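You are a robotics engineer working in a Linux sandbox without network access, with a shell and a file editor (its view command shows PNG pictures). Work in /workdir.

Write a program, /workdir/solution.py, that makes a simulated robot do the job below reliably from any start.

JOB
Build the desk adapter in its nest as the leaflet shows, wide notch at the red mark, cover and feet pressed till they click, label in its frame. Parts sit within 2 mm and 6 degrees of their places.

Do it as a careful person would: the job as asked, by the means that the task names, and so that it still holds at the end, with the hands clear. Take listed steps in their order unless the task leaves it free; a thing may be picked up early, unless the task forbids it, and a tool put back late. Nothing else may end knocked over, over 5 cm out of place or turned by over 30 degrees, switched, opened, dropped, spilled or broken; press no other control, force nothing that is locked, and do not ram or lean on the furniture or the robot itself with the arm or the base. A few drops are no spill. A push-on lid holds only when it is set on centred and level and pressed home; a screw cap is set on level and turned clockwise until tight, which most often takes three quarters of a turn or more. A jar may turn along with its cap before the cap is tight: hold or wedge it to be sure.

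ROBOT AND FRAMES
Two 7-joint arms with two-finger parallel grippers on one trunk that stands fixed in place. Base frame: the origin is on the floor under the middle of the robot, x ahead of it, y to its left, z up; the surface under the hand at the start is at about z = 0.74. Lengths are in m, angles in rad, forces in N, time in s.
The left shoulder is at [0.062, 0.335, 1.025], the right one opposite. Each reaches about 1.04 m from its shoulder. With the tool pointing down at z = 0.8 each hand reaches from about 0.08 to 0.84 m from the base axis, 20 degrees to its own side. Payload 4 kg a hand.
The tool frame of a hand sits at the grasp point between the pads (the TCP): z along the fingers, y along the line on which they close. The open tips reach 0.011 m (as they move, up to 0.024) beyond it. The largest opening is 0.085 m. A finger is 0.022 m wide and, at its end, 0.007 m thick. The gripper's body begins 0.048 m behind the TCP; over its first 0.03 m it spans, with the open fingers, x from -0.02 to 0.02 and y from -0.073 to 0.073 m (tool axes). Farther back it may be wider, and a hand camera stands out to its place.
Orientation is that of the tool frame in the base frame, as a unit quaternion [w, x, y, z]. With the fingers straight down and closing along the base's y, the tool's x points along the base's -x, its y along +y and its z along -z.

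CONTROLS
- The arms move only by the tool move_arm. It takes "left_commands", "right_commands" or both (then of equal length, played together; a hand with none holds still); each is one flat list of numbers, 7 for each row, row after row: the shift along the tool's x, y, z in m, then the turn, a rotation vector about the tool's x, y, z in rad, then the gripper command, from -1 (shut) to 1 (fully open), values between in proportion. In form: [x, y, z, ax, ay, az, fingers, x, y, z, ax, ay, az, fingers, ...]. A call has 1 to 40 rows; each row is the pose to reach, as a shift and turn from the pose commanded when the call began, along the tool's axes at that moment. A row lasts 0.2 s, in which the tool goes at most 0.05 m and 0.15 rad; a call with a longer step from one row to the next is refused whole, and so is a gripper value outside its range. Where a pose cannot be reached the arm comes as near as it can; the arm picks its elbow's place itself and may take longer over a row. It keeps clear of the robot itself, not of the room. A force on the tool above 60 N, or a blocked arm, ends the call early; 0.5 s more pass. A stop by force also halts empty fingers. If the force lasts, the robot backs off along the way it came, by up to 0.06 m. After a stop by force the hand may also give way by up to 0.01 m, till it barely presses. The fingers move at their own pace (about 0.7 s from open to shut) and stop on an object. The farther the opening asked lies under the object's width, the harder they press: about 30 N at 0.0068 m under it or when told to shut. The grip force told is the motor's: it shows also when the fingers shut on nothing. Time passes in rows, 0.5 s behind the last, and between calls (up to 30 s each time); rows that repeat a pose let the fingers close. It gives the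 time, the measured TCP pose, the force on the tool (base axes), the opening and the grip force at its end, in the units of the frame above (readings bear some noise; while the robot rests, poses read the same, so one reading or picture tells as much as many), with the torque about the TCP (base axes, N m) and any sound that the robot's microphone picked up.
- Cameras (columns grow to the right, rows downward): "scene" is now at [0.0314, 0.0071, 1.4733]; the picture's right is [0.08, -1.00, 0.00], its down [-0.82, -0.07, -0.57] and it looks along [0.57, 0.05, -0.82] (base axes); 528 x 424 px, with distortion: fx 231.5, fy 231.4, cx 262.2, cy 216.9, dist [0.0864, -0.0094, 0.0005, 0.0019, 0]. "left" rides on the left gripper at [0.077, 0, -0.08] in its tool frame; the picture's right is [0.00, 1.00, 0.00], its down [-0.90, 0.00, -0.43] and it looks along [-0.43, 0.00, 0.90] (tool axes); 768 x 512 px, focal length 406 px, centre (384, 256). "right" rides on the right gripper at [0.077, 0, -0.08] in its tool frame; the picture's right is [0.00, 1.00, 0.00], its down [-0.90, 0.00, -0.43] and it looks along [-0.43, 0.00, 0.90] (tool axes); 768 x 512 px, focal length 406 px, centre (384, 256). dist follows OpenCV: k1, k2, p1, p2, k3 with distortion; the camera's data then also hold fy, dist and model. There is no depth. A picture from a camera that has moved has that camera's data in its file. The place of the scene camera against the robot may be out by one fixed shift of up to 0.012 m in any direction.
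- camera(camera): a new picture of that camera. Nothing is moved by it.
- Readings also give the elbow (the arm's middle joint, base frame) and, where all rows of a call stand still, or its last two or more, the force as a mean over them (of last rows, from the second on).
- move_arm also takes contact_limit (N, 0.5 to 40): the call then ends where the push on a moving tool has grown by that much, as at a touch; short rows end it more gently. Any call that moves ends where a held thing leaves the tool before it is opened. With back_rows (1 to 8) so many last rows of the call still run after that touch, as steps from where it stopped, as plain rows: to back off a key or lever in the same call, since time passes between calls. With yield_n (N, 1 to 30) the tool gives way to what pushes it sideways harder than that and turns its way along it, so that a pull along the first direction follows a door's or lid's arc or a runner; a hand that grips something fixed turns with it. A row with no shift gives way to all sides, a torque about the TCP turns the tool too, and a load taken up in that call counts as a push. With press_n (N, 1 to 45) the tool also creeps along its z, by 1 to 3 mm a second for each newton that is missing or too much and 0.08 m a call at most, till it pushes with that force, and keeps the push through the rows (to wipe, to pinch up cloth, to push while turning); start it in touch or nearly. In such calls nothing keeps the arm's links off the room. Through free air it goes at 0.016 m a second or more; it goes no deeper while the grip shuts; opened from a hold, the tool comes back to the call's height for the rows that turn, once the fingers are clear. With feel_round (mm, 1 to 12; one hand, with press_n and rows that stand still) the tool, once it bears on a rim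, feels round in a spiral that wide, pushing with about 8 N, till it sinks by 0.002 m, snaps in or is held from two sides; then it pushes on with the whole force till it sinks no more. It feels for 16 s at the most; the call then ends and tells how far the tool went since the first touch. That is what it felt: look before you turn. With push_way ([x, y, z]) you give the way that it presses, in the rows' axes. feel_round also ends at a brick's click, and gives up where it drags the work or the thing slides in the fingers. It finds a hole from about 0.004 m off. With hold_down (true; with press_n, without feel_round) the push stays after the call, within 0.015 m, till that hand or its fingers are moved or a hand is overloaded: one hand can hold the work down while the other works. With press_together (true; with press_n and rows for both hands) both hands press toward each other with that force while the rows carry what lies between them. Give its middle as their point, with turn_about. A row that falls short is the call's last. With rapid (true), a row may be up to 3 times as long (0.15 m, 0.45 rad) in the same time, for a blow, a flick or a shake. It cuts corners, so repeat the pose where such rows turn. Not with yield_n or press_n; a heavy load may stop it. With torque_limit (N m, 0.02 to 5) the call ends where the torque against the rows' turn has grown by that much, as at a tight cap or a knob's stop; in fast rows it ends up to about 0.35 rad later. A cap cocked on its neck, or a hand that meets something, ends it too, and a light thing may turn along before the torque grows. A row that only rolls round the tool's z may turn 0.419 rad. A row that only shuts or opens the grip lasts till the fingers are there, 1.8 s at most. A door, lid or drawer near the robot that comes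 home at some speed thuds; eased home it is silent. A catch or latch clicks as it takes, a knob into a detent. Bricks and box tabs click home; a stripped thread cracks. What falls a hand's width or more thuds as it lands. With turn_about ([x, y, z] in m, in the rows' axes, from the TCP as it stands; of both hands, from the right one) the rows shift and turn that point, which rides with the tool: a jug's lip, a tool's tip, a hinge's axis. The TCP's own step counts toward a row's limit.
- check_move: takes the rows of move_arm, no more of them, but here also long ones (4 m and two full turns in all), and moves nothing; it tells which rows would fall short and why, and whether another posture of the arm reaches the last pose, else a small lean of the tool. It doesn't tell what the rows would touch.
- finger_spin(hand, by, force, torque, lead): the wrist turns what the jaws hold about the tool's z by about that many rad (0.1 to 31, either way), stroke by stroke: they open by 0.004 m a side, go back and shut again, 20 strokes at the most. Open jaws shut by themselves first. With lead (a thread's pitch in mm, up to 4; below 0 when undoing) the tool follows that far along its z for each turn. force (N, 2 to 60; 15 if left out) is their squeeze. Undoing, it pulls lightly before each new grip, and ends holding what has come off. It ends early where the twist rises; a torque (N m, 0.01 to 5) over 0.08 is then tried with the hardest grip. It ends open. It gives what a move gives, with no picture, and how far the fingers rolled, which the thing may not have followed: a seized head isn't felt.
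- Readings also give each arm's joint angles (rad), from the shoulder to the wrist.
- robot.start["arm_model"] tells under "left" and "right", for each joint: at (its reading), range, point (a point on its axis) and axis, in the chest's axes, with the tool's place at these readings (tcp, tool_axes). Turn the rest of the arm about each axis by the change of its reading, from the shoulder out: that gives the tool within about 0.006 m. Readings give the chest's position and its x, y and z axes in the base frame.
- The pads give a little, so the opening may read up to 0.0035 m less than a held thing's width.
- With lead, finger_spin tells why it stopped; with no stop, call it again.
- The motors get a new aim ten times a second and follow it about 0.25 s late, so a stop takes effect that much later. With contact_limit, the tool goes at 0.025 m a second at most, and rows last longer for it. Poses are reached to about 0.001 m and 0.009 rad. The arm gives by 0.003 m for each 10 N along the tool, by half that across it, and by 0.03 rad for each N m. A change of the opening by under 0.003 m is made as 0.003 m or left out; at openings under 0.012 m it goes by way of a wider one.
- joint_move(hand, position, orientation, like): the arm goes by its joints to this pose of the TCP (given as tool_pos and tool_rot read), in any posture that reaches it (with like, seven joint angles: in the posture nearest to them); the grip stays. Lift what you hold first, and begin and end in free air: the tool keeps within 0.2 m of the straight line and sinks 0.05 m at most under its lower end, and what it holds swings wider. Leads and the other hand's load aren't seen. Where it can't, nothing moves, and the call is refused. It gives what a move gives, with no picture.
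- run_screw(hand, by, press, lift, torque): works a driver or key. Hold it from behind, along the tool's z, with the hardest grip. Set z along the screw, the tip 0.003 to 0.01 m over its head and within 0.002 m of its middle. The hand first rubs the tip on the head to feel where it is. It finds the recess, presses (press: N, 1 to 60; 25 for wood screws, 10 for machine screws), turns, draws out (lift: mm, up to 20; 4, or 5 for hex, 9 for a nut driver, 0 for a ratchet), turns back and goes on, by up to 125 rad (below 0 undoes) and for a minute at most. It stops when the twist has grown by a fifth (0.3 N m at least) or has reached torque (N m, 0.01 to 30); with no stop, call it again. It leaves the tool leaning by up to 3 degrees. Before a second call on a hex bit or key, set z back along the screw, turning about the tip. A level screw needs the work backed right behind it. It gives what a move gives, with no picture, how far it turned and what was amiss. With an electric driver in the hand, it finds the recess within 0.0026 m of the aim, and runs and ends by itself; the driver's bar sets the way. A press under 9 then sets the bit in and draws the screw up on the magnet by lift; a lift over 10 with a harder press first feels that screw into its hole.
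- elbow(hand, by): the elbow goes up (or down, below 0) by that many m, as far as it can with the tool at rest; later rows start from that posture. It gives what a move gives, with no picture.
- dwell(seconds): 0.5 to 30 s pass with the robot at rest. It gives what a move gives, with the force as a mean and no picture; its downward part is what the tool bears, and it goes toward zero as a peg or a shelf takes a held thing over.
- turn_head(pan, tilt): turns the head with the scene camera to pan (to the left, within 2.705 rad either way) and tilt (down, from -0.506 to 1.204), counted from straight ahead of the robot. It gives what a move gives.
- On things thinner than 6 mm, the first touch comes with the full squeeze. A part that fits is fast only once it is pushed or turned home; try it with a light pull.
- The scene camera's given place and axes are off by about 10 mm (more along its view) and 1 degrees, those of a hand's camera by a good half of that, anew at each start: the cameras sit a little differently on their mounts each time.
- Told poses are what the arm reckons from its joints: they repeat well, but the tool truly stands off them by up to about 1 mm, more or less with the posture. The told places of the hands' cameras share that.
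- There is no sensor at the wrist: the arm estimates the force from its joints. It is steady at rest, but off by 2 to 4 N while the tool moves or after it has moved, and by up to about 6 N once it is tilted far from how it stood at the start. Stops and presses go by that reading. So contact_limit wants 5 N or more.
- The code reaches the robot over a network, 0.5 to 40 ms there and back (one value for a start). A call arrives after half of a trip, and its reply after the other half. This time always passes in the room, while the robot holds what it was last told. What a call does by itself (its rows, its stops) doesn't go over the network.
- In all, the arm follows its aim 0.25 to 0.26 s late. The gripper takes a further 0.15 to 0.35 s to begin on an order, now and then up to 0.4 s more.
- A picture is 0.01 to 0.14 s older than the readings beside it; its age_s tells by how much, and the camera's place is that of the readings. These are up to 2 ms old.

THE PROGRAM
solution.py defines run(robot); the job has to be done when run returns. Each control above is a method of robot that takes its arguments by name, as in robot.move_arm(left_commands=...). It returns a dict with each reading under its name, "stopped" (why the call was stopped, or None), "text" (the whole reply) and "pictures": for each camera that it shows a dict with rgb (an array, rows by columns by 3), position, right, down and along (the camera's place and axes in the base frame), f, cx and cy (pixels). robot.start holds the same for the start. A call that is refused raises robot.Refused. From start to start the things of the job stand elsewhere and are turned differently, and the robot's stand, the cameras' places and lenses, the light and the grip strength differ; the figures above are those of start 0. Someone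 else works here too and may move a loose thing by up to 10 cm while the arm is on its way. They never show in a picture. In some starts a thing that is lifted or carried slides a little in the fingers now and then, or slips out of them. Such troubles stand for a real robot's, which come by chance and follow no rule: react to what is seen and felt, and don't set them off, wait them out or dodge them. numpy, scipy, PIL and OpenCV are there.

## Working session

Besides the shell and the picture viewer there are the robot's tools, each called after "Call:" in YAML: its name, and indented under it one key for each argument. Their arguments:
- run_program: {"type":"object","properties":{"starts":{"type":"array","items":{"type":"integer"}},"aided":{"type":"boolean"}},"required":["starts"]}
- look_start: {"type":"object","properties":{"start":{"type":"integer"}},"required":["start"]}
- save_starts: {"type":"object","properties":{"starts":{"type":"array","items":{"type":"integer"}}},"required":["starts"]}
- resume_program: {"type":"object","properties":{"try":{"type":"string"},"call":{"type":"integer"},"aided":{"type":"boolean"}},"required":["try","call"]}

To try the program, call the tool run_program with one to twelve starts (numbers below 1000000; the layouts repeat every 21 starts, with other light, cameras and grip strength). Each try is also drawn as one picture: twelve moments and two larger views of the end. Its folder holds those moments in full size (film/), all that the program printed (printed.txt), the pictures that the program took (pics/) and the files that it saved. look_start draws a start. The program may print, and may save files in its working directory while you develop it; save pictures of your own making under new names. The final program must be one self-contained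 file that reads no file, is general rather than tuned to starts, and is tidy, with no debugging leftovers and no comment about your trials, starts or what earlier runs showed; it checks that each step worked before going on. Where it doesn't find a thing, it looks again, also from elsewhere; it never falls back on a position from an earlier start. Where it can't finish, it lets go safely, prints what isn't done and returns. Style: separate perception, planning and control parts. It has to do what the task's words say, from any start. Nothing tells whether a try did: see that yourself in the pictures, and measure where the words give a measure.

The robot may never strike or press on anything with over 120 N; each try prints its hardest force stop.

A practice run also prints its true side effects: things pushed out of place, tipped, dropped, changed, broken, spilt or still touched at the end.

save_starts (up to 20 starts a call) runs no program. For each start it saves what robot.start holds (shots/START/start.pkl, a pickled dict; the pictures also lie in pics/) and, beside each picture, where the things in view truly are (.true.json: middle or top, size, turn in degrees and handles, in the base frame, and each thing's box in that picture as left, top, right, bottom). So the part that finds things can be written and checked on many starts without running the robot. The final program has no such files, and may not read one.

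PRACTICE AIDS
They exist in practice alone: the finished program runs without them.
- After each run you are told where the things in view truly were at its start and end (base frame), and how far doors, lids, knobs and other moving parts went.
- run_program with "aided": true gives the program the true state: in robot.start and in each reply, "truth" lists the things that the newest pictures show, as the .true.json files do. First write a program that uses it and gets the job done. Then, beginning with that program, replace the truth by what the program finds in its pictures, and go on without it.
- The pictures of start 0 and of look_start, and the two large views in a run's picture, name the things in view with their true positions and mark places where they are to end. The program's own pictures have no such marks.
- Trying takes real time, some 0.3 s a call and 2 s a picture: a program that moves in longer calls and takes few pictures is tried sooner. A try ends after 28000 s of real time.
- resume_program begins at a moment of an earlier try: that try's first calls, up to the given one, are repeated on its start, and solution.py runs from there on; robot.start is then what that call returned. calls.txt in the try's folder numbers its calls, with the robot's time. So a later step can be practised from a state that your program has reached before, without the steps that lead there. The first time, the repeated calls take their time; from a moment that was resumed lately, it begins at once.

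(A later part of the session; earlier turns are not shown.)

```bash
cd /workdir/dev; cat src/23_close.py src/12_kinds.py src/13_room.py
```

```text
FREELY = (2 * MM, 2 * MM, 2 * MM, 0.05, 0.05, 0.05)
IN_PLACE = (MM, MM, 0.005 * MM, 1e-4, 1e-4, 0.015)


def levelled(T):
    return flat(*T[:3, 3], yaw_of(T))


def sight_nest(bench, picture, earlier=()):
    """Fits the nest anew and carries along all that is built, so that the arm's own errors drop out."""
    nest = bench.the(NEST)
    fit = by_edges(picture, NEST.shape, levelled(nest.T), 3 * MM, 0, (MM, MM, MM, 0.002, 0.002, 0.005), bench.screens(nest))
    if fit.match < 0.5:
        return False
    change = fit.T @ inv(nest.T)
    bench.shift(nest, fit.T)
    for other in earlier:
        other.pose, other.tool = change @ other.pose, change @ other.tool
    return True


def sight_work(bench, picture, earlier=()):
    """Fits anew the nest and the parts in it that take others, since each has some play in its place."""
    sight_nest(bench, picture, earlier)
    bases = [thing for thing in map(bench.the, (SHELL, BOARD, COVER)) if thing and thing.built]
    for base in bases[2:] or bases:
        others = [(shape, T, 1.5 * MM) for shape, T, _ in bench.screens(base)]
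        fit = Fit(base.kind.shape, base.T, [picture], IN_PLACE, (5, 3, 2), others, expected=bench.place_for(STEP_OF[base.kind]))
        if fit.match > 0.55 and len(fit.shares) > 120:
            bench.shift(base, fit.T)


class Load:
    """A thing between the fingers: its pose in the tool frame, and where its edges lie in the picture.

    One picture tells little along its line of sight, so the pose stands until those edges have moved.
    """

    def __init__(self, thing, width, pose):
        self.thing, self.width, self.pose, self.marks = thing, width, pose, None

    def first_sight(self, picture, others):
        self.take(self.fit(picture, others, picture.tool @ self.pose, 1.5 * MM, 0.3 * MM, 0.004), picture, others)

    def fit(self, picture, others, T, across, along, swivel):
        """A fit that lets the thing slide and swivel along the pads."""
        kind, expected = self.thing.kind, picture.tool @ self.pose
        pivot = frame(carry(expected, EZ * kind.hold[0]), picture.tool[:3, :3])
        return Fit(kind.shape, T, [picture], (across, 0.2 * MM, along, 0.002, swivel, 0.002), (6, 3, 2), others, pivot, expected)

    def take(self, fit, picture, others):
        self.pose, self.thing.T = inv(picture.tool) @ fit.T, fit.T
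        _, _, uv, normal = picture.edges(self.thing.kind.shape, fit.T, others)
        offsets, strength = picture.find_edges(uv, normal, 1.5)
        clear = (abs(normal[:, 1]) > 0.7) & (trust(strength[:, 0]) > 0.3)
        self.marks = (uv + offsets[:, :1] * normal)[clear], normal[clear]

    def marks_kept(self, picture):
        offsets, strength = picture.find_edges(*self.marks, 2)
        return ((trust(strength) > 0.1) & (abs(offsets) < 0.9)).any(1).mean() if len(offsets) else 0.0

    def sight(self, picture, others):
        """Follows the thing if it has slid."""
        if self.marks is None or self.marks_kept(picture) > 0.45:
            return
        kind, axes, before = self.thing.kind, picture.tool[:3, :3], picture.tool @ self.pose
        pivot = frame(carry(before, EZ * kind.hold[0]), axes)
        shifts = grid((0.012, 0.001), (0, 1), (0.014, 0.002))
        fits = [self.fit(picture, others, before, 0.2 * MM, MM, 0.008)]
        for angle in grid((0.6, 0.1))[:, 0]:
            guess = pivot @ frame(R=turn(EY * angle)) @ inv(pivot) @ before
            scores = picture.agreement(kind.shape, guess, shifts @ axes.T, 2.0, others) - norm(shifts * [20, 0, 6], axis=1)
            fits.append(self.fit(picture, others, frame(axes @ shifts[scores.argmax()]) @ guess, 0.7 * MM, 4 * MM, 0.06))
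        best = max(fits, key=lambda fit: fit.match - gap_between(before, fit.T) @ np.array([6, 0.5]) + 0.05 * (fit is fits[0]))
        if best.match > 0.45:
            self.take(best, picture, others)


def fit_freely(thing, pictures, others):
    return Fit(thing.kind.shape, thing.T, pictures, [5 * MM] * 3 + [0.2] * 3, (12, 8, 5, 3, 2), others, frame(thing.middle))


def examine(bench, thing, pictures):
    """From near by: the thing's exact place, which way up it is, and which way round."""
    kind, others, picture = thing.kind, bench.screens(thing), pictures[-1]
    options = readings(picture, kind, thing.T, 5 * MM, others)
    if (kind.alike == 0 or thing.fallen) and bench.carries(thing):
        for tumble in ((0, 0), *kind.tumbles):
            T = flat(*thing.middle[:2], 0, yaw_of(thing.T)) @ resting(kind, bench.level, tumble)
            options += readings(picture, kind, T, 7 * MM, others)
    elif thing.fallen:
        options += readings(picture, kind, fit_freely(thing, pictures, others).T, 2 * MM, others)
    elif kind.stand:
        ray = thing.T[:3, 3] - picture.eye
        options = [option for height in (0, kind.stand) for option in
                   readings(picture, kind, frame(ray * (bench.level + height - thing.T[2, 3]) / ray[2]) @ thing.T, 12 * MM, others)]
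    options = sorted(options, key=lambda option: -option.score)[:8]
    for option in options:
        option.score = np.mean([option.score, *(judge(p, kind, option.T, 2 * MM, 0, others).score for p in pictures[:-1])])
    return best_of(options)[0]


def sight_label(picture, T, span, others):
    """The label near T, where it can have slid and turned only in its own plane; None if the picture doesn't show it."""
    shifts, fits = grid((span, 0.7 * MM), (span, 0.7 * MM), (0, 1)) @ T[:3, :3].T, []
    for yaw in grid((0.5, 0.05))[:, 0]:
        guess = T @ flat(0, 0, 0, yaw)
        guess = frame(shifts[picture.agreement(LABEL.shape, guess, shifts, 2.0, others).argmax()]) @ guess
        fit = Fit(LABEL.shape, guess, [picture], (3 * MM, 3 * MM, 0.02 * MM, 0.002, 0.002, 0.1), (4, 2), others, guess)
        shares = picture.tint_shares(LABEL.shape, fit.T, others)
        fits.append((fit.match + (shares.mean() if len(shares) > 5 else 0), fit.T))
    score, T = max(fits, key=lambda pair: pair[0])
    return T if score > 1.2 else None


def sight_leaning(picture, T, edge, others):
    """The label near T as it rests on one edge, which lies near the frame `edge`; None if the picture doesn't show it."""
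    fits = [Fit(LABEL.shape, frame(edge[:3, :3] @ shift) @ T, [picture], (3 * MM, 3 * MM, 0.01 * MM, 0.001, 0.1, 0.1),
                (5, 3, 2), others, edge) for shift in grid((2 * MM, 2 * MM), (2 * MM, 2 * MM), (0, 1))]
    best = max(fits, key=lambda fit: fit.match)
    return best.T if best.match > 0.6 else None


def notch_evidence(picture, T):
    """Over 0 if the nearer end of the cover at T has the notch that it should have, under 0 if it has the other."""
    end, xs = np.sign(carry(inv(T), picture.eye)[1]), np.arange(-14, 14.1, 0.25)
    wall = np.stack(np.broadcast_arrays(xs, 62 * end, np.linspace(1, 3.3, 5)[:, None]), -1) * MM
    colours = picture.look_up(picture.smooth, carry(T, wall)).mean(0)
    steps = norm(colours[4:] - colours[:-4], axis=1)
    wide, narrow = (sum(steps[abs(xs[2:-2] - k * half) < 0.9].max() for k in (1, -1)) for half in NOTCHES)
    return end * np.log((wide + 4) / (narrow + 4))


def proud(shape, T, place):
    """How far the highest corner of a thing stands over where it belongs."""
    return (carry(T, shape.corners) - carry(place, shape.corners))[:, 2].max()


def sits_right(kind, T, place):
    """Whether a part at T is as near to its place as the job asks."""
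    off = carry(T, kind.shape.bounds.mean(0)) - carry(place, kind.shape.bounds.mean(0))
    return norm(off[:2]) < 1.8 * MM and proud(kind.shape, T, place) < 2.5 * MM and twist_between(kind, T, place) < 5 * DEG


def inspect(bench, thing, step, pictures):
    """Whether the pictures show the part sitting in its place, and the fit that they bear out best."""
    shape, others = thing.kind.shape, bench.screens(thing)
    place = bench.place_for(step, near=thing.T)
    seated = Fit(shape, place, pictures, (MM, MM, 0.1 * MM + step.snap / 4, 0.001, 0.001, 0.03), (6, 3, 2), others)
    free = max((Fit(shape, T, pictures, FREELY, (8, 5, 3, 2), others) for T in (seated.T, thing.T)), key=lambda fit: fit.match)
    best = free if free.match > seated.match + 0.12 / len(pictures) else seated
    shares = np.concatenate([picture.tint_shares(shape, best.T, others) for picture in pictures])
    shown = len(shares) > 3 and best.match > 0.5 and best.match + shares.mean() > 1.1
    return shown and sits_right(thing.kind, best.T, bench.place_for(step, near=best.T)), best


def search_near(bench, kind, point, pictures):
    """A thing that fell near this point and may lie on others, in any pose; None if the pictures don't show it."""
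    others, things = bench.screens(), []
    for level in bench.level + np.arange(0.01, 0.06, 0.01):
        for rough in find(pictures[0], kind, level, ((0, 0), *kind.tumbles), 1, on_mat=False):
            if norm((rough.middle - point)[:2]) < 0.1:
                fit = fit_freely(rough, pictures, others)
                shares = [picture.tint_shares(kind.shape, fit.T, others) for picture in pictures]
                things.append(Thing(kind, fit.T, (fit.match + min(s.mean() if len(s) else 0 for s in shares)) / 2, fallen=True))
    best = max((thing for thing in things if not bench.is_double(thing)), key=lambda thing: thing.score, default=None)
    return best if best and best.score > LEAST_SCORE + 0.05 else None
@dataclass(eq=False)
class Kind:
    """A kind of thing: how it looks, how it may lie and how it is held. Lengths are in m."""
    name: str
    shape: Shape
    tint: str
    face: tuple  # half sizes and height of the face that shows the tint from above
    widths: tuple = ()  # across the jaws when they close along its x and along its y; 0 where they can't
    hold: tuple = ()  # height at which it is held, and the lowest that the fingers may go when it is set in
    alike: int = 1  # in how many turns about its own z it is the same; 0 if it is round
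    count: int = 1
    stand: float = 0.0  # height over the bench at which it is offered
    tumbles: tuple = ()  # other ways in which it can lie, as turns about its own x and y in degrees


def mm(*values):
    return tuple(value * MM for value in values)


ON_ANY_SIDE = ((90, 0), (-90, 0), (0, 90), (0, -90), (180, 0))
NEST = Kind('nest', nest_shape(), 'beige', mm(58, 86, 12))
FEEDER = Kind('label feeder', feeder_shape(), 'slate', mm(60, 55, 75))
SHELL = Kind('lower shell', shell_shape(), 'dark', mm(29, 62, 12), mm(58, 0), mm(11, 3))
CHANNEL = Kind('shield channel', channel_shape(), 'amber', mm(24, 38, 4), mm(51, 0), mm(21, 16), alike=2)
BOARD = Kind('circuit board', board_shape(), 'yellow', mm(17, 15, 21), mm(34.2, 30.8), mm(13, 7))
BLOCK = Kind('output block', plug_shape('orange', 8, 5.6, -1), 'orange', mm(8, 6.7, 24), mm(16, 16.3), mm(20, 15.8),
             tumbles=ON_ANY_SIDE)
INLET = Kind('inlet', plug_shape('grey', 11.92, 9.74, 1, (-4.36, 4.36)), 'grey', mm(12, 6.7, 24), mm(24, 16.3),
             mm(20, 15.8), tumbles=ON_ANY_SIDE)
PAD = Kind('thermal pad', pad_shape(), 'blue', mm(12, 12, 3), mm(0, 24), mm(1.5, -3.5), alike=4, stand=0.018)
CAN = Kind('shield can', box_shape('copper', 19.35, 17.35, 24), 'copper', mm(19.5, 17.5, 24), mm(39, 35), mm(17, 10), alike=2,
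           tumbles=((90, 0), (0, 90)))
COVER = Kind('cover', cover_shape(), 'dark', mm(29, 62, 20), mm(58, 0), mm(12, 4))
FOOT = Kind('rubber foot', foot_shape(), 'grey', mm(6, 6, 12), mm(13, 0), mm(8, 3.7), alike=0, count=4,
            tumbles=((180, 0), (90, 0), (41.6, 0)))
LABEL = Kind('label', label_shape(), 'white', mm(17, 28, 0.9), alike=2)


@dataclass(eq=False)
class Step:
    """One step of the leaflet: a part, the thing that takes it, and its place on that thing."""
    kind: Kind
    base: Kind
    place: tuple
    entry: float  # height over its place from which it may touch something
    jaws: int = 0  # its own axis along which the jaws must close to find room
    snap: float = 0.0  # height over its place at which it rests until it is pressed
    press: float = 0.0  # force that makes it click
    wall: tuple = (0, 0, 0)  # a small shift toward the wall along which it is slid down
    guided: bool = True  # whether it goes down only where it belongs
    spare: float = 2.2 * MM  # how far over where it rests it may be let go


STEPS = [Step(SHELL, NEST, mm(0, 0, 12), 10 * MM),
         Step(CHANNEL, SHELL, mm(0, 0, 3), 15 * MM),
         Step(BOARD, SHELL, mm(0, 0, 7), 20.5 * MM, jaws=1),
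         Step(BLOCK, SHELL, mm(0, -51.85, 3), 15 * MM, wall=mm(0, -0.9, 0)),
         Step(INLET, SHELL, mm(0, 51.85, 3), 15 * MM, wall=mm(0, 0.9, 0)),
         Step(PAD, BOARD, mm(0, 0, 21), 3 * MM, jaws=1, guided=False, spare=4.5 * MM),
         Step(CAN, BOARD, mm(0, 0, 1.6), 22.5 * MM, jaws=1),
         Step(COVER, SHELL, mm(0, 0, 18), 15 * MM, snap=1.5 * MM, press=30),
         *(Step(FOOT, COVER, mm(19.14 * sx, 49.33 * sy, 17), 3 * MM, snap=1.5 * MM, press=25) for sx, sy in QUADRANTS)]
LABEL_STEP = Step(LABEL, COVER, mm(0, 0, 20), 0)
STEP_OF = {step.kind: step for step in (*STEPS, LABEL_STEP)}
LABEL_ON_FEEDER = frame(mm(0, -59, 75))

# Ranges of lightness, redness and blueness, as logarithms against the green mat's, with grey at zero.
TINTS = {
    'mat': ((-1.2, 0.5), (-0.55, -0.17), (-0.3, -0.03)),
    'black': ((-3.0, -0.6), (-0.3, 0.2), (-0.2, 0.2)),
    'dark': ((-3.0, -0.15), (-0.15, 0.08), (-0.03, 0.22)),
    'slate': ((-0.8, 0.1), (-0.1, 0.02), (0.02, 0.14)),
    'grey': ((-0.25, 0.65), (-0.07, 0.05), (-0.04, 0.08)),
    'white': ((0.2, 1.2), (-0.12, 0.1), (-0.12, 0.08)),
    'beige': ((0.05, 0.9), (-0.03, 0.12), (-0.2, -0.06)),
    'red': ((-1.2, 0.7), (0.17, 1.6), (-0.2, 0.2)),
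    'brown': ((-1.5, 0.2), (0.1, 0.8), (-0.5, 0.0)),
    'pink': ((-0.5, 0.4), (0.22, 0.38), (0.0, 0.14)),
    'blue': ((-0.2, 0.7), (-0.6, -0.25), (0.1, 0.4)),
    'yellow': ((0.15, 1.0), (-0.08, 0.12), (-1.6, -0.45)),
    'amber': ((-0.7, 0.5), (0.2, 0.45), (-1.7, -0.6)),
    'orange': ((-0.8, 0.5), (0.48, 0.85), (-1.4, -0.4)),
    'copper': ((-1.1, 0.8), (0.17, 0.53), (-0.62, -0.24)),
}
def clearance(balls, solids, rough=False):
    """The least room between balls (x, y, z, radius) and solids (shape, pose), up to 30 mm."""
    least = 30 * MM
    for shape, T in solids:
        local = (balls[:, :3] - T[:3, 3]) @ T[:3, :3]
        room = norm(local - np.clip(local, *shape.bounds), axis=1) - balls[:, 3]
        near = room < least
        if near.any() and len(shape.boxes) > 1 and not rough:
            local = local[near, None]
            room = norm(local - np.clip(local, shape.boxes[:, 0], shape.boxes[:, 1]), axis=2) - balls[near, 3:]
        least = min(least, room.min())
    return least


def balls_at(T, balls):
    return np.c_[carry(T, balls[:, :3]), balls[:, 3]]


@lru_cache(64)
def hand_balls(width):
    """Balls along the outline of the hand at this opening, in the tool frame."""
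    w, end = width / MM / 2, tip_beyond(width) / MM + 1
    pad = [(11, end - 37), (11, end - 5.1), (9.5, end - 1.5), (5.8, end), (0, end)]
    chains = [([(x, w + depth, z) for x, z in pad], 0, 3) for depth in (0.2, 3.4, 6.8)]
    chains += [([(0, w + 11, end - 16), (5, w + 11, end - 16), (5, w + 11, end - 37)], 3, 5),
               ([(8, w + 11, end - 40), (8, w + 26, end - 59), (8, 57 + w / 7, -70 - w / 2)], 9, 8),
               ([(14, w + 7, end - 52), (14, 13, -84)], 9, 8)]
    balls = [(sx * x, sy * y, z, radius) for path, radius, spacing in chains for a, b in zip(path, path[1:])
             for x, y, z in np.linspace(a, b, int(norm(np.subtract(a, b)) / spacing) + 2) for sx, sy in QUADRANTS]
    balls += [(77, y, -92, 30) for y in (-12, 12)] + [(50, 0, z, 45) for z in (-150, -200)]
    balls += [(0, 0, z, 50) for z in range(-120, -340, -30)]
    return np.unique(np.round(balls, 3), axis=0) * MM


@lru_cache(16)
def shape_balls(shape):
    """Points all through the box that holds a shape."""
    axes = [np.linspace(low, high, int((high - low) / (10 * MM)) + 2) for low, high in shape.bounds.T]
    return np.array(list(itertools.product(*axes, [0.0])))
```

```bash
cd /workdir/dev; cat src/20_vision.py; cat hooks.py tail.py m1.py drop.py lg.sh data.py
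```

```text
# ====================================================================================== Perception


class Picture:
    """One picture of a hand camera, with the poses of tool and camera in the base frame."""

    def __init__(self, data, tool, mount, width):
        self.rgb, self.tool, self.pose = data['rgb'], tool, tool @ mount
        self.f, self.centre = data['f'], np.array([data['cx'], data['cy']]) - 0.5
        self.size = np.array(self.rgb.shape[1::-1])
        self.smooth = cv2.GaussianBlur(self.rgb.astype(np.float32), (0, 0), 0.7)
        self.fingers = finger_shape(round(width, 4))
        self.grains, self.likenesses = {}, {}

    @property
    def eye(self):
        return self.pose[:3, 3]

    def project(self, points):
        q = (points - self.eye) @ self.pose[:3, :3]
        return q[..., :2] / np.maximum(q[..., 2:], 1e-3) * self.f + self.centre

    def inside(self, uv, margin=4):
        return ((uv > margin) & (uv < self.size - 1 - margin)).all(-1)

    def in_sight(self, points, others=()):
        """Which points are in the picture, and hidden by none of the `others`: (shape, pose, margin)."""
        free = self.inside(self.project(points))
        for shape, T, margin in others:
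            back = inv(T)
            free[free] = ~shape.hides(carry(back, points[free]), carry(back, self.eye), margin)
        return free

    @cached_property
    def colours(self):
        """Lightness, redness and blueness of each pixel, balanced on the green mat."""
        some = self.smooth[::5, ::5].reshape(-1, 3)
        green = some[(some[:, 1] > 1.2 * some[:, 0]) & (some[:, 1] > 0.98 * some[:, 2]) & (some[:, 1] > 40)]
        mat = np.median(green, 0) if len(green) > 100 else np.array([83, 126, 110])
        r, g, b = cv2.split(np.log((self.smooth + 10) / (mat + 10)).astype(np.float32))
        return g, r - g - 0.375, b - g - 0.14

    @cached_property
    def open_view(self):
        """1 where the hand's own fingers leave the view free."""
        free = np.ones(self.rgb.shape[:2], np.float32)
        for low, high in self.fingers.boxes:
            corners = np.array(list(itertools.product(*zip(low - 0.7 * MM, high + 0.7 * MM))))
            cv2.fillConvexPoly(free, cv2.convexHull(self.project(carry(self.tool, corners)).astype(np.int32)), 0)
        return free

    @cached_property
    def glare(self):
        light, red, _ = self.colours
        return np.float32((light > 0.3) & (red > -0.1)) * 0.5

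    def likeness(self, tint):
        """From 0 to 1, how well each pixel has this tint."""
        if tint not in self.likenesses:
            outside = [np.maximum(low - value, value - high) / fade
                       for value, (low, high), fade in zip(self.colours, TINTS[tint], (0.2, 0.07, 0.06))]
            self.likenesses[tint] = np.clip(1 - np.maximum.reduce(outside), 0, 1) * self.open_view
        return self.likenesses[tint]

    def look_up(self, image, points):
        """The image's values at a table of points in the room."""
        uv = self.project(points).astype(np.float32)
        return cv2.remap(image, uv[..., 0], uv[..., 1], cv2.INTER_LINEAR)

    def edges(self, shape, T, others=()):
        """Indices, points, pixels and image normals of the shape's edges in sight."""
        local, free = shape.seen_from(carry(inv(T), self.eye))
        index = np.flatnonzero(free)
        if shape is not self.fingers:
            others = [(self.fingers, self.tool, 0.6 * MM), *others]
        index = index[self.in_sight(carry(T, local[index]), others)]
        points = carry(T, local[index])
        uv = self.project(points)
        along = self.project(points + shape.tangent[index] @ T[:3, :3].T * 1e-4) - uv
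        clear = norm(along, axis=1) > 0.03
        return index[clear], points[clear], uv[clear], unit(along[clear])[:, ::-1] * [1, -1]

    def grain(self, blur):
        """Edge directions as doubled angles, weighted by trust and spread by `blur` pixels."""
        if blur not in self.grains:
            gx, gy = (cv2.Sobel(self.smooth, cv2.CV_32F, a, 1 - a) / 8 for a in (1, 0))
            xx, yy, xy = (gx * gx).sum(2), (gy * gy).sum(2), (gx * gy).sum(2)
            strength = np.sqrt(xx + yy)
            ridge = np.clip(strength / (cv2.dilate(strength, np.ones((3, 3), np.uint8)) + 1e-6) * 3 - 2, 0, 1)
            directions = np.dstack([xx - yy, 2 * xy]) * (trust(strength) * ridge / (xx + yy + 1e-6))[..., None]
            self.grains[blur] = cv2.GaussianBlur(directions.astype(np.float32), (0, 0), blur) * (1.5 * blur)
        return self.grains[blur]

    def agreement(self, shape, T, shifts, blur, others=(), most=160):
        """How well the shape's edges meet the picture's, for each of these shifts from T."""
        _, points, _, normal = self.edges(shape, T, others)
        if len(points) < 8:
            return np.zeros(len(shifts))
        pick = np.linspace(0, len(points) - 1, min(most, len(points))).astype(int)
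        nx, ny = normal[pick].T
        found = self.look_up(self.grain(blur), points[pick] + shifts[:, None])
        return np.minimum(found[..., 0] * (nx * nx - ny * ny) + found[..., 1] * (2 * nx * ny), 0.8).mean(1)

    def find_edges(self, uv, normal, reach):
        """The four clearest colour steps across each edge point: their offsets and strengths."""
        if not len(uv):
            return np.zeros((0, 4)), np.zeros((0, 4))
        steps = np.arange(-np.ceil(reach) - 1, np.ceil(reach) + 1.25, 0.5)
        line, along = uv[:, None] + steps[:, None] * normal[:, None], (normal[:, ::-1] * [1, -1])[:, None]
        colour = sum(cv2.remap(self.smooth, (line + k * along).astype(np.float32), None, cv2.INTER_CUBIC,
                               borderMode=cv2.BORDER_REPLICATE) for k in (-1.3, 0, 1.3)) / 3
        contrast = norm(colour[:, 2:] - colour[:, :-2], axis=2)
        left, mid, right = contrast[:, :-2], contrast[:, 1:-1], contrast[:, 2:]
        offset = steps[2:-2] + 0.25 * (left - right) / np.minimum(left - 2 * mid + right, -1e-6)
        peaks = mid * ((mid >= left) & (mid > right))
        best = np.argsort(-peaks, axis=1)[:, :4]
        strength = np.take_along_axis(peaks, best, 1)
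        return np.take_along_axis(offset, best, 1) * (strength > 0), strength

    def tint_shares(self, shape, T, others=()):
        """For each of the shape's colour spots in sight, how well the picture has its tint. Glare counts half."""
        points = carry(T, shape.spots)
        free = shape.shown_spots(T, self.eye) & self.in_sight(points, [(self.fingers, self.tool, MM), *others])
        return np.array([max(self.look_up(image, point[None, None])[0, 0] for image in (self.likeness(tint), self.glare))
                         for point, tint in zip(points[free], shape.tints[free])])

    def bare_share(self, shape, T, others=()):
        """How much of the bench just round the shape shows the mat or its yellow line."""
        corners = carry(T, shape.corners)
        margin = 2 * MM + 4 * norm(T[:3, 3] - self.eye) / self.f
        (x, y), size, angle = cv2.minAreaRect(np.float32(corners[:, :2]))
        ring = carry(flat(x, y, corners[:, 2].min(), angle * DEG), RIM * [*np.array(size) / 2 + margin, 0])
        ring = ring[self.in_sight(ring, [(shape, T, margin / 2), (self.fingers, self.tool, MM), *others])][None]
        if ring.shape[1] < 3:
            return 0.5
        return np.maximum(*(self.look_up(self.likeness(tint), ring) for tint in ('mat', 'yellow'))).mean()


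RIM = np.array([(x, y, 0) for x, y in grid((1, 1 / 3), (1, 1 / 3)) if max(abs(x), abs(y)) > 0.9])


def trust(strength):
    """Weight of an edge: none in the grain, full from a clear step on."""
    return np.clip((strength - 2.0) / 14.0, 0, 1)


def settle(A, offsets, strength, reach, stiffness, pull, finest=0.8):
    """The linear step that lays the edge points on colour steps, drawing the net ever tighter."""
    step, merit = np.zeros(A.shape[1]), trust(strength)
    for width in np.geomspace(max(reach * 0.7, finest), max(reach * 0.2, finest), 10):
        share = merit * np.exp(-0.5 * ((offsets - (A @ step)[:, None]) / width) ** 2)
        total = share.sum(1)
        aim = (share * offsets).sum(1) / (total + 1e-9)
        weight = np.minimum(total, 1) / (0.8 * width) ** 2
        H = A.T @ (A * weight[:, None]) + stiffness
        step = np.linalg.solve(H, A.T @ (weight * aim) + pull)
    return step, H, share.max(1)


class Fit:
    """A shape's pose as the pictures show it; `match` is the share of its edges that were found.

    `slack` tells how far it may stray from `expected` in shifts and turns about the axes of `pivot`.
    """

    def __init__(self, shape, T, pictures, slack, reaches=(5, 2), others=(), pivot=None, expected=None):
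        stiffness = np.diag(1.0 / np.asarray(slack, float) ** 2)
        pivot = frame(T[:3, 3]) if pivot is None else pivot
        expected = T if expected is None else expected
        self.T, self.match, self.spread = T, 0.0, np.asarray(slack, float)
        self.shares, self.tags = np.zeros(0), np.zeros(0)
        for reach in reaches:
            rows = [self.measure(shape, picture, reach, others, pivot) for picture in pictures]
            A, offsets, strength, index = (np.concatenate(part) for part in zip(*rows))
            if len(A) < 8:
                self.match = 0.0
                return
            pull = -stiffness @ step_between(pivot, self.T @ inv(expected) @ pivot)
            step, H, self.shares = settle(A, offsets, strength, reach, stiffness, pull)
            self.T = stepped(pivot, step) @ inv(pivot) @ self.T
            self.match, self.spread, self.tags = self.shares.mean(), np.sqrt(np.diag(np.linalg.inv(H))), shape.tag[index]

    def measure(self, shape, picture, reach, others, pivot):
        index, points, uv, normal = picture.edges(shape, self.T, others)
        q = (points - picture.eye) @ picture.pose[:3, :3]
        push = np.c_[normal, -(normal * q[:, :2]).sum(1) / q[:, 2]] * (picture.f / q[:, 2:])
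        push = push @ picture.pose[:3, :3].T @ pivot[:3, :3]
        return np.c_[push, np.cross(carry(inv(pivot), points), push)], *picture.find_edges(uv, normal, reach), index


def camera_mount(picture):
    """Where the camera truly sits on the tool, from where it sees the fingers; None if it can't tell."""
    shifts = grid(*[(0.021, 0.0015)] * 3) @ picture.tool[:3, :3].T
    start = frame(shifts[picture.agreement(picture.fingers, picture.tool, shifts, 3.0, most=100).argmax()])
    fit = Fit(picture.fingers, start @ picture.tool, [picture], [0.008] * 3 + [0.012] * 3, (10, 5, 3, 2))
    return inv(fit.T) @ picture.pose if fit.match > 0.6 else None
_wrap(Arm,'picture',_pic)
_wrap(Arm,'calibrate',lambda r,a,p:_log('mount',a.side,r,_st(step_between(MOUNT,a.mount))))
_wrap(Job,'survey',lambda r,j:_log('survey','; '.join(_th(t) for t in j.bench.things if not t.built)))
_wrap(Job,'look_close',lambda r,j,t:_log('close',r,_th(t)))
_wrap(Job,'look_about',lambda r,j,k,p,f:_log('ABOUT',f,'; '.join(_th(t) for t in j.bench.loose(k))))
_wrap(Slipped,'__init__',before=lambda s,a,t:_log('SLIP',_th(t)))
_wrap(Job,'do',before=lambda j,s:(_save(j,STEPS.index(s)),_log('=== STEP',STEPS.index(s),s.kind.name)))
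_wrap(Planner,'next_move',lambda m,p,t,s:_log('plan',m and (('RAKE',m.side,m.begin[:3,3],m.end[:3,3]) if isinstance(m,Rake) else (m.side,'final' if m.final else 'ROUGH' if m.rough else 'relay','lean %.0f/%.0f roll %.0f head %.0f open %.0f'%(np.arcsin(m.take[2,0])/DEG,np.arcsin((m.goal@m.grip)[2,0])/DEG,np.arcsin(m.take[2,1])/DEG,np.arctan2((m.goal@m.grip)[1,0],(m.goal@m.grip)[0,0])/DEG,(m.opening-m.width)*1e3)))))
_wrap(Hands,'pick_up',lambda r,h,m:_log('pick',r,'w %.1f'%(h.arms[m.side].width*1e3),_th(m.thing)))
_f0=Load.take
def _tk(l,fit,p,o):
    b=p.tool@l.pose; c=frame(carry(b,EZ*l.thing.kind.hold[0]),p.tool[:3,:3]); first=l.marks is None; _f0(l,fit,p,o)
    _log(' held' if first else ' SLID','m%.2f'%fit.match,_st(step_between(c,fit.T@inv(b)@c)),'marks',len(l.marks[0]))
Load.take=_tk
_wrap(Load,'marks_kept',lambda r,l,p:setattr(l,'kept',r))
_wrap(globals(),'sight_nest',lambda r,*a:r or _log(' NEST NOT SEEN'))
_wrap(Hands,'sight_both',lambda r,h,a,s:_log(' miss',_st(step_between(r,a.load.thing.T)),'lag',(a.aim-a.pose)[:3,3]*1e3,'k%.2f'%a.load.kept,'base',_st(step_between(h.bench.the(NEST).T,h.bench.the(s.base).T))[[0,1,5]]))
_wrap(Hands,'press',lambda r,h,*k:_log('PRESS',r))
_wrap(Hands,'put_aside',before=lambda h,a:_log('ASIDE'))
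_wrap(Hands,'set_in',lambda r,h,a,*k:_log('set_in',r,'click',a.clicked))
_wrap(Arm,'probe',lambda r,a,way,*k,**kw:_log(' probe',r,'F',a.force,'end',(a.pose-way[-1])[:3,3]*1e3))
def _in(r,b,t,s,ps):
    pl=b.place_for(s,near=r[1].T); fr=Fit(t.kind.shape,r[1].T,ps,FREELY,(8,5,3,2),b.screens(t)); sh=ps[-1].tint_shares(t.kind.shape,r[1].T,b.screens(t))
    _log('inspect',r[0],_st(step_between(pl,r[1].T)),'m%.2f'%r[1].match,'free',_st(step_between(pl,fr.T)),'m%.2f'%fr.match,'tint %.2f/%d'%(sh.mean() if len(sh) else -1,len(sh)))
_wrap(globals(),'inspect',_in)
_wrap(globals(),'notch_evidence',lambda r,*a:_log(' notch %.2f'%r))
_wrap(Arm,'read',lambda r,a,rep:a.tangled and _log(' TANGLED',a.side,a.elbow,a.joints))
_wrap(Arm,'unfold',lambda r,a,T:_log(' UNFOLD',r,a.side,a.joints))
_wrap(Labelling,'take',lambda r,l:_log('L take',r,l.label.T[:3,3]*1e3,l.arm.load and _st(step_between(inv(l.pinch.grip),l.arm.load.pose))))
_wrap(Labelling,'sight',lambda r,l:r or _log('L NOT SEEN'))
_wrap(Labelling,'set_down',lambda r,l,lead:_log('L down',r,'lead',lead*1e3,'at',_st(step_between(l.pinch.slanted(l.bench.place_for(LABEL_STEP)),l.label.T))))
_wrap(Labelling,'pin',lambda r,l:_log('L pin',r is not None and r*1e3,'F',l.watcher.force))
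_wrap(Job,'stick_label',before=lambda j:(_save(j,12),_log('=== LABEL')))
# ---- dev tail: logging, snapshots
import pickle,copyreg,functools,time,os,traceback,glob
np.set_printoptions(precision=2,suppress=True,linewidth=200)
_K={k.name:k for k in globals().copy().values() if isinstance(k,Kind)}
class _Rec:
    def __init__(s,r,n=0): s._r,s.n,s.start,s.Refused,s.last,s.truth,s.np=r,n,r.start,r.Refused,r.start,r.start.get('truth'),0
    def __getattr__(s,k):
        f=getattr(s._r,k)
        def g(**kw):
            s.n+=1; r=f(**kw); s.last=r if 'clock' in r else s.last
            if r.get('truth'): s.truth=r['truth']
            ex=[l for l in r['text'].split('\n') if l.strip() and not l.startswith(('left_','right_','clock','chest','head '))and k!='camera']
            ex=[l for l in ex if not l.startswith(_QUIET)]
            if ex or r['stopped']: print('      #%d %s %s'%(s.n,{a:b for a,b in kw.items() if 'commands' not in a and a not in('push_way','like','orientation','position')},' | '.join(ex)[:330] or r['stopped']))
            return r
        return g
_QUIET=('left joints allow','right joints allow')
def _log(*a): print('%4d %5.0f'%(REC.n,REC.last['clock']),*a)
def _st(s): return np.r_[s[:3]*1e3,s[3:]/DEG]
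def _wrap(o,name,after=None,before=None):
    f=o[name] if isinstance(o,dict) else getattr(o,name)
    def g(*a,**k):
        if before: before(*a,**k)
        r=f(*a,**k)
        if after: after(r,*a,**k)
        return r
    o.__setitem__(name,g) if isinstance(o,dict) else setattr(o,name,g)
def _th(t): return '%s %s y%.0f t%.0f s%.2f m%.2f'%(t.kind.name.split()[-1],t.T[:3,3]*1e3,yaw_of(t.T)/DEG,tilt_of(t.T)/DEG,t.score,t.margin)
def _pic(r,arm,reply=None):
    r.n=REC.n
    with open('p%04d.pk'%REC.n if reply is None else 'p0000%s.pk'%arm.side,'wb') as f:
        pickle.dump(dict(jpg=cv2.imencode('.png',r.rgb)[1],f=r.f,c=r.centre+0.5,tool=r.tool,mount=arm.mount,width=arm.width,side=arm.side,things=[(t.kind.name,t.T,t.built) for t in JOB[0].bench.things] if JOB else []),f)
JOB=[]
def _save(job,i):
    b=job.bench
    pickle.dump(dict(n=REC.n,i=i,level=b.level,bare=b.bare,fix=[(s.bounds,T) for s,T in b.fixtures],things=[(t.kind.name,t.T,t.score,t.margin,t.built) for t in b.things],surveys=job.surveys,last=job.hands.last.side,
        arms={k:dict(mount=a.mount,aim=a.aim,offset=a.offset,opening=a.opening) for k,a in job.hands.arms.items()},start={k:v for k,v in START.items() if k in('arm_model','chest position')}),open('snap%02d.pk'%i,'wb'))
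def _load(robot,f):
    global REC,START
    d=pickle.load(open(f,'rb')); REC=_Rec(robot,d['n']); START=dict(robot.start); START.update(d['start'])
    START['pictures']={k:robot.camera(camera=k)['pictures'][k] for k in('left','right')}; REC.n+=2; REC.start=START
    job=Job(REC); b=job.bench; b.level,b.bare,job.surveys=d['level'],d['bare'],d['surveys']; job.hands.last=job.hands.arms[d['last']]
    b.fixtures=[(box_shape('pink',*(bd[1]*1e3)),T) for bd,T in d['fix']]; b.things=[Thing(_K[n],*r) for n,*r in d['things']]
    for k,a in job.hands.arms.items(): a.__dict__.update(d['arms'][k])
    JOB[:]=[job]; return job,d['i']
def _begin(robot):
    global REC,START
    REC=_Rec(robot); START=robot.start; job=Job(REC); JOB[:]=[job]; return job
def _truth(*names): return [(t['name'].split()[-1],t['centre'],t['yaw'],t['tilt']) for t in REC.truth or [] if any(n in t['name'] for n in names)]
_run=run
def run(robot):
    import sys
    global REC,START
    out=sys.stdout; sys.stdout=open('log.txt','w',buffering=1); t0=time.time(); REC=_Rec(robot); START=robot.start
    _wrap(Job,'build',before=lambda j:JOB.append(j))
    try: _run(REC)
    except Exception: traceback.print_exc(file=sys.stdout); print(traceback.format_exc()[-300:],file=out)
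    sys.stdout=out; L=open('log.txt').read().split('\n')
    print('real %.0f'%(time.time()-t0),'todo',len(JOB[0].to_do),*[l for l in L if l.startswith('Stopped')],'slips',sum('SLIP' in l for l in L),'aside',sum('ASIDE' in l for l in L),'about',sum('ABOUT' in l for l in L),'surveys',JOB[0].surveys)
# dev: lets parts go on their way, to practise recovery
_rng=[None]; _dropped=set()
_si=Hands.set_in
def _set_in(h,arm,step,goal):
    if _rng[0] is None: _rng[0]=np.random.default_rng(int(abs(START['left_tool_pos'][0]*1e4+START['right_tool_pos'][1]*1e8))+SEED)
    i=STEPS.index(step); r=_rng[0]
    if i not in _dropped:
        _dropped.add(i); p,f=r.random(),r.random()**0.7
        if p<PDROP[i]:
            h.park(next(a for a in h.arms.values() if a is not arm))
            way=h.planner.way(arm,raised(goal@inv(arm.load.pose),step.entry+0.015),arm.load); k=max(1,int(f*len(way)+0.5))
            arm.follow(way[:k]); _log('INJECT f=%.2f'%f,'in nest',(carry(inv(h.bench.the(NEST).T),arm.load.thing.T[:3,3])*1e3).round())
            arm.grip(min(WIDEST,arm.width+8*MM))
    return _si(h,arm,step,goal)
Hands.set_in=_set_in
SEED=0; PDROP=[.4]*8+[.35]*4
#!/bin/bash
# lg.sh run.start from to [grep -v pattern]
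f=$(ls -d /workdir/runs/$(printf %03d ${1%.*})_start${1#*.})/log.txt
awk -v a=${2:-0} -v b=${3:-9999} '{n=$1; sub("#","",n); if (n ~ /^[0-9]+$/) cur=n+0; if (cur>=a && cur<=b) print}' $f | grep -v '^  File\|^    [a-z~^]\|^Traceback' | grep -v "${4:-zzzz}" | sed -E 's/ +/ /g; s/\[ /[/g; s/ \]/]/g; s/the right tool|the left tool//; s/stopped in row [0-9]+ \((left|right) hand\)://; s/the force on the tool changed.*/touch/; s/; the commanded pose.*//; s/went since the first touch://; s/held (m[0-9.]+) \[(-?0\. ){5}-?0\.\]/held \1 =/; s/(\.[0-9])[0-9]([] ])/\1\2/g' | cut -c1-${W:-170}
from lib import *
def truths(n):
    out=[]
    for c in('scene','left','right'):
        for t in json.load(open(f'/workdir/shots/{n}/pics/000_{c}.true.json'))['things']:
            if not any(t['name']==o['name'] and t['centre']==o['centre'] for o in out): out.append(t)
    return out
STARTS=sorted(int(n) for n in os.listdir('/workdir/shots'))
def startpics(n):
    s=pickle.load(open(f'/workdir/shots/{n}/start.pkl','rb')); f=f'/workdir/shots/{n}/mount.pk'
    P=[Picture(s['pictures'][k],toolpose(s['pictures'][k]),MOUNT,0.0851) for k in('left','right')]
    if not os.path.exists(f): pickle.dump([camera_mount(p) for p in P],open(f,'wb'))
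    for p,m in zip(P,pickle.load(open(f,'rb'))): p.pose=p.tool@m
    return P
def lp(f):
    d=pickle.load(open(f,'rb')); c=d['pictures'][d['side']]; p=Picture(c,toolpose(c),MOUNT,d['last'][d['side']+'_width']); p.pose=p.tool@camera_mount(p); return p
NAMES={'lower shell':SHELL,'shield channel':CHANNEL,'finished circuit board':BOARD,'grey inlet':INLET,'orange output block':BLOCK,'blue thermal pad':PAD,'copper shield can':CAN,'rating label':LABEL,'desk adapter cover':COVER,'rubber foot':FOOT,'label feeder':FEEDER}
def tpose(t):
    k=NAMES.get(t['name']); T=flat(*t['centre'][:2],t['foot_top_z'][0],t['yaw']*DEG)
    if k is INLET: T=T@frame((0,-0.00145,0))
    if k is BLOCK: T=T@frame((0,0.00145,0))
    if k is FEEDER: T=T@frame((0,0.004,0))
    if k is FOOT and t['tilt']==180: T=T@frame((0,0,0.012),turn(EX*np.pi))
    return k,T
KINDS={k.name:k for k in list(NAMES.values())+[NEST]}
def rundir(r): return glob.glob('/workdir/runs/%03d_start%s'%(int(str(r).split('.')[0]),str(r).split('.')[1] if '.' in str(r) else '*'))[0]
def pk(r,n):
    n=min((int(os.path.basename(f)[1:5]) for f in glob.glob(rundir(r)+'/p????.pk')),key=lambda k:abs(k-int(n)-0.1))
    d=pickle.load(open(rundir(r)+'/p%04d.pk'%int(n),'rb'))
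    p=Picture(dict(rgb=cv2.imdecode(d['jpg'],1),f=d['f'],cx=d['c'][0],cy=d['c'][1]),d['tool'],d['mount'],d['width']); p.side=d['side']; p.width=d['width']
    b=Bench(); b.things=[Thing(KINDS[k],T,built=bu) for k,T,bu in d['things']]
    return p,b
```

```bash
cd /workdir/dev; for s in 2 9 15; do echo "--- $s"; grep -n "INJECT" ../runs/027_start$s/log.txt | tail -3; done; n=$(grep INJECT ../runs/027_start2/log.txt | tail -1 | awk '{print $1}'); W=200 ./lg.sh 27.2 $((n-3)) 9999 | head -40; cat pm.py ov.py
```

```text
--- 2
10:  26    76 INJECT f=0.23 in nest [  19. -137.   44.]
--- 9
62: 103   196 INJECT f=0.56 in nest [ 81. -40.  61.]
--- 15
10:  25    73 INJECT f=0.08 in nest [  -7. -235.   30.]
42:  82   168 INJECT f=0.32 in nest [168.  -9.  46.]
 24 72 held m0.5 [0.0 0.0 -0.5 0.0 0. 0.2] marks 297
 25 74 pick True w 58.1 shell [435.4 61.0 754.6] y86 t0 s0.8 m0.10
 26 76 INJECT f=0.2 in nest [19. -137. 44.]
 27 77 SLIP shell [473.4 66.6 784.0] y127 t0 s0.8 m0.10
 30 80 ABOUT True shell [478.8 67.6 740.9] y130 t0 s0.6 m0.01
 40 95 ABOUT True shell [474.6 67.3 745.9] y129 t6 s0.8 m1.00
 40 95 close False shell [470.3 65.1 739.5] y129 t0 s0.6 m0.03
 46 103 ABOUT True 
 46 103 close False shell [472.2 72.5 745.7] y-48 t6 s0.2 m0.19
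 59 124 survey nest [610.0 85.5 739.4] y-90 t0 s0.8 m0.25; feeder [595.4 378.9 738.7] y-95 t0 s0.8 m0.12; board [676.2 -42.2 740.2] y109 t0 s0.8 m0.27; channel [524.7 -72.8 739.3] y87 t0 s0.8 m1.00; p
 66 136 ABOUT False 
 66 136 close False shell [444.0 175.0 739.8] y-44 t0 s0.4 m0.00
 77 152 survey nest [610.0 85.5 739.4] y-90 t0 s0.8 m0.25; feeder [595.4 378.9 738.7] y-95 t0 s0.8 m0.12; board [676.2 -42.2 740.2] y109 t0 s0.8 m0.27; channel [524.7 -72.8 739.3] y87 t0 s0.8 m1.00; p
 81 163 ABOUT True 
 95 188 survey nest [610.0 85.5 739.4] y-90 t0 s0.8 m0.25; feeder [595.4 378.9 738.7] y-95 t0 s0.8 m0.12; board [675.7 -44.4 740.4] y109 t0 s0.8 m0.27; channel [524.7 -72.8 739.3] y87 t0 s0.8 m1.00; p
 102 200 ABOUT False 
 102 200 close False shell [443.9 174.8 739.5] y-44 t0 s0.4 m0.01
 113 217 survey nest [610.0 85.5 739.4] y-90 t0 s0.8 m0.25; feeder [595.4 378.9 738.7] y-95 t0 s0.8 m0.12; board [676.3 -42.1 740.4] y109 t0 s0.8 m0.27; channel [524.7 -72.8 739.3] y87 t0 s0.8 m1.00; 
 117 228 ABOUT True 
 131 253 survey nest [610.0 85.5 739.4] y-90 t0 s0.8 m0.25; feeder [595.4 378.9 738.7] y-95 t0 s0.8 m0.12; board [675.9 -44.0 740.7] y109 t0 s0.8 m0.27; channel [524.7 -72.8 739.3] y87 t0 s0.8 m1.00; 
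 138 266 ABOUT False 
 138 266 close False shell [443.7 174.7 739.7] y136 t0 s0.4 m0.04
Stopped: the lower shell was not found. Not done: lower shell, shield channel, circuit board, output block, inlet, thermal pad, shield can, cover, rubber foot, rubber foot, rubber foot, rubber foot, l
"""pm.py run n n n [-b x0,y0,x1,y1] [-s scale] [-c cols]: montage of saved pictures"""
import pickle,cv2,numpy as np,glob,sys
a=sys.argv[1:]; o={}
while len(a)>3 and a[-2].startswith('-'): o[a[-2]]=a[-1]; a=a[:-2]
r,_,s=a[0].partition('.'); d=glob.glob('/workdir/runs/%03d_start%s'%(int(r),s or '*'))[0]
x0,y0,x1,y1=eval(o.get('-b','0,0,768,512')); c=int(o.get('-c',3)); ims=[]
for n in a[1:]:
    im=cv2.imdecode(pickle.load(open(d+'/p%04d.pk'%int(n),'rb'))['jpg'],1)[y0:y1,x0:x1,::-1]
    im=cv2.resize((255*(im/255.)**float(o.get('-g',.8))).astype('u1'),None,fx=float(o.get('-s',1)),fy=float(o.get('-s',1)),interpolation=cv2.INTER_CUBIC)
    ims.append(cv2.putText(im,n,(4,16),0,.5,(0,255,255),1))
c=min(c,len(ims)); ims+=[ims[0]*0]*(-len(ims)%c)
cv2.imwrite('/workdir/dev/v.png',np.vstack([np.hstack(ims[k:k+c]) for k in range(0,len(ims),c)]))
"""ov.py run kind n n n [-w halfsize px] [-s scale] [-c cols]: crops with the believed pose at the NEXT picture's record drawn for held things"""
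from cal import *
a=sys.argv[1:]; o={}
while len(a)>3 and a[-2].startswith('-'): o[a[-2]]=a[-1]; a=a[:-2]
kind=globals()[a[1].upper()]; ims=[]; w=int(o.get('-w',80))
for n in a[2:]:
    p,b=pk(a[0],n); t=min([t for t in b.things if t.kind is kind],key=lambda t:norm(t.middle-p.tool[:3,3]))
    u=np.clip(p.project(t.middle).astype(int),w,p.size-w) if '-f' not in o else eval(o['-f'])
    box=(u[0]-w,u[1]-w,u[0]+w,u[1]+w)
    ims.append(cv2.resize((255*(p.rgb[box[1]:box[3],box[0]:box[2]]/255.)**float(o.get('-g',.7))).astype('u1'),None,fx=float(o.get('-s',2)),fy=float(o.get('-s',2)),interpolation=cv2.INTER_CUBIC) if '-f' in o else overlay(p,[(kind.shape,t.T)],s=float(o.get('-s',2)),box=box))
mont(ims,cols=int(o.get('-c',5)))
```

```bash
cd /workdir/dev; ls ../runs/027_start2/p00[2-4]*; python pm.py 27.2 29 32 34 36 38 40 -s 0.7
```

```text
../runs/027_start2/p0020.pk
../runs/027_start2/p0024.pk
../runs/027_start2/p0030.pk
../runs/027_start2/p0032.pk
../runs/027_start2/p0034.pk
../runs/027_start2/p0036.pk
../runs/027_start2/p0038.pk
../runs/027_start2/p0040.pk
../runs/027_start2/p0042.pk
../runs/027_start2/p0044.pk
../runs/027_start2/p0046.pk
../runs/027_start2/p0048.pkTraceback (most recent call last):
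  File "/workdir/dev/pm.py", line 8, in <module>
    im=cv2.imdecode(pickle.load(open(d+'/p%04d.pk'%int(n),'rb'))['jpg'],1)[y0:y1,x0:x1,::-1]
                                ~~~~^^^^^^^^^^^^^^^^^^^^^^^^^^^
FileNotFoundError: [Errno 2] No such file or directory: '/workdir/runs/027_start2/p0029.pk'
```

```bash
cd /workdir/dev; python pm.py 27.2 24 30 32 34 40 42 -s 0.7
```

```text
(no output)
```

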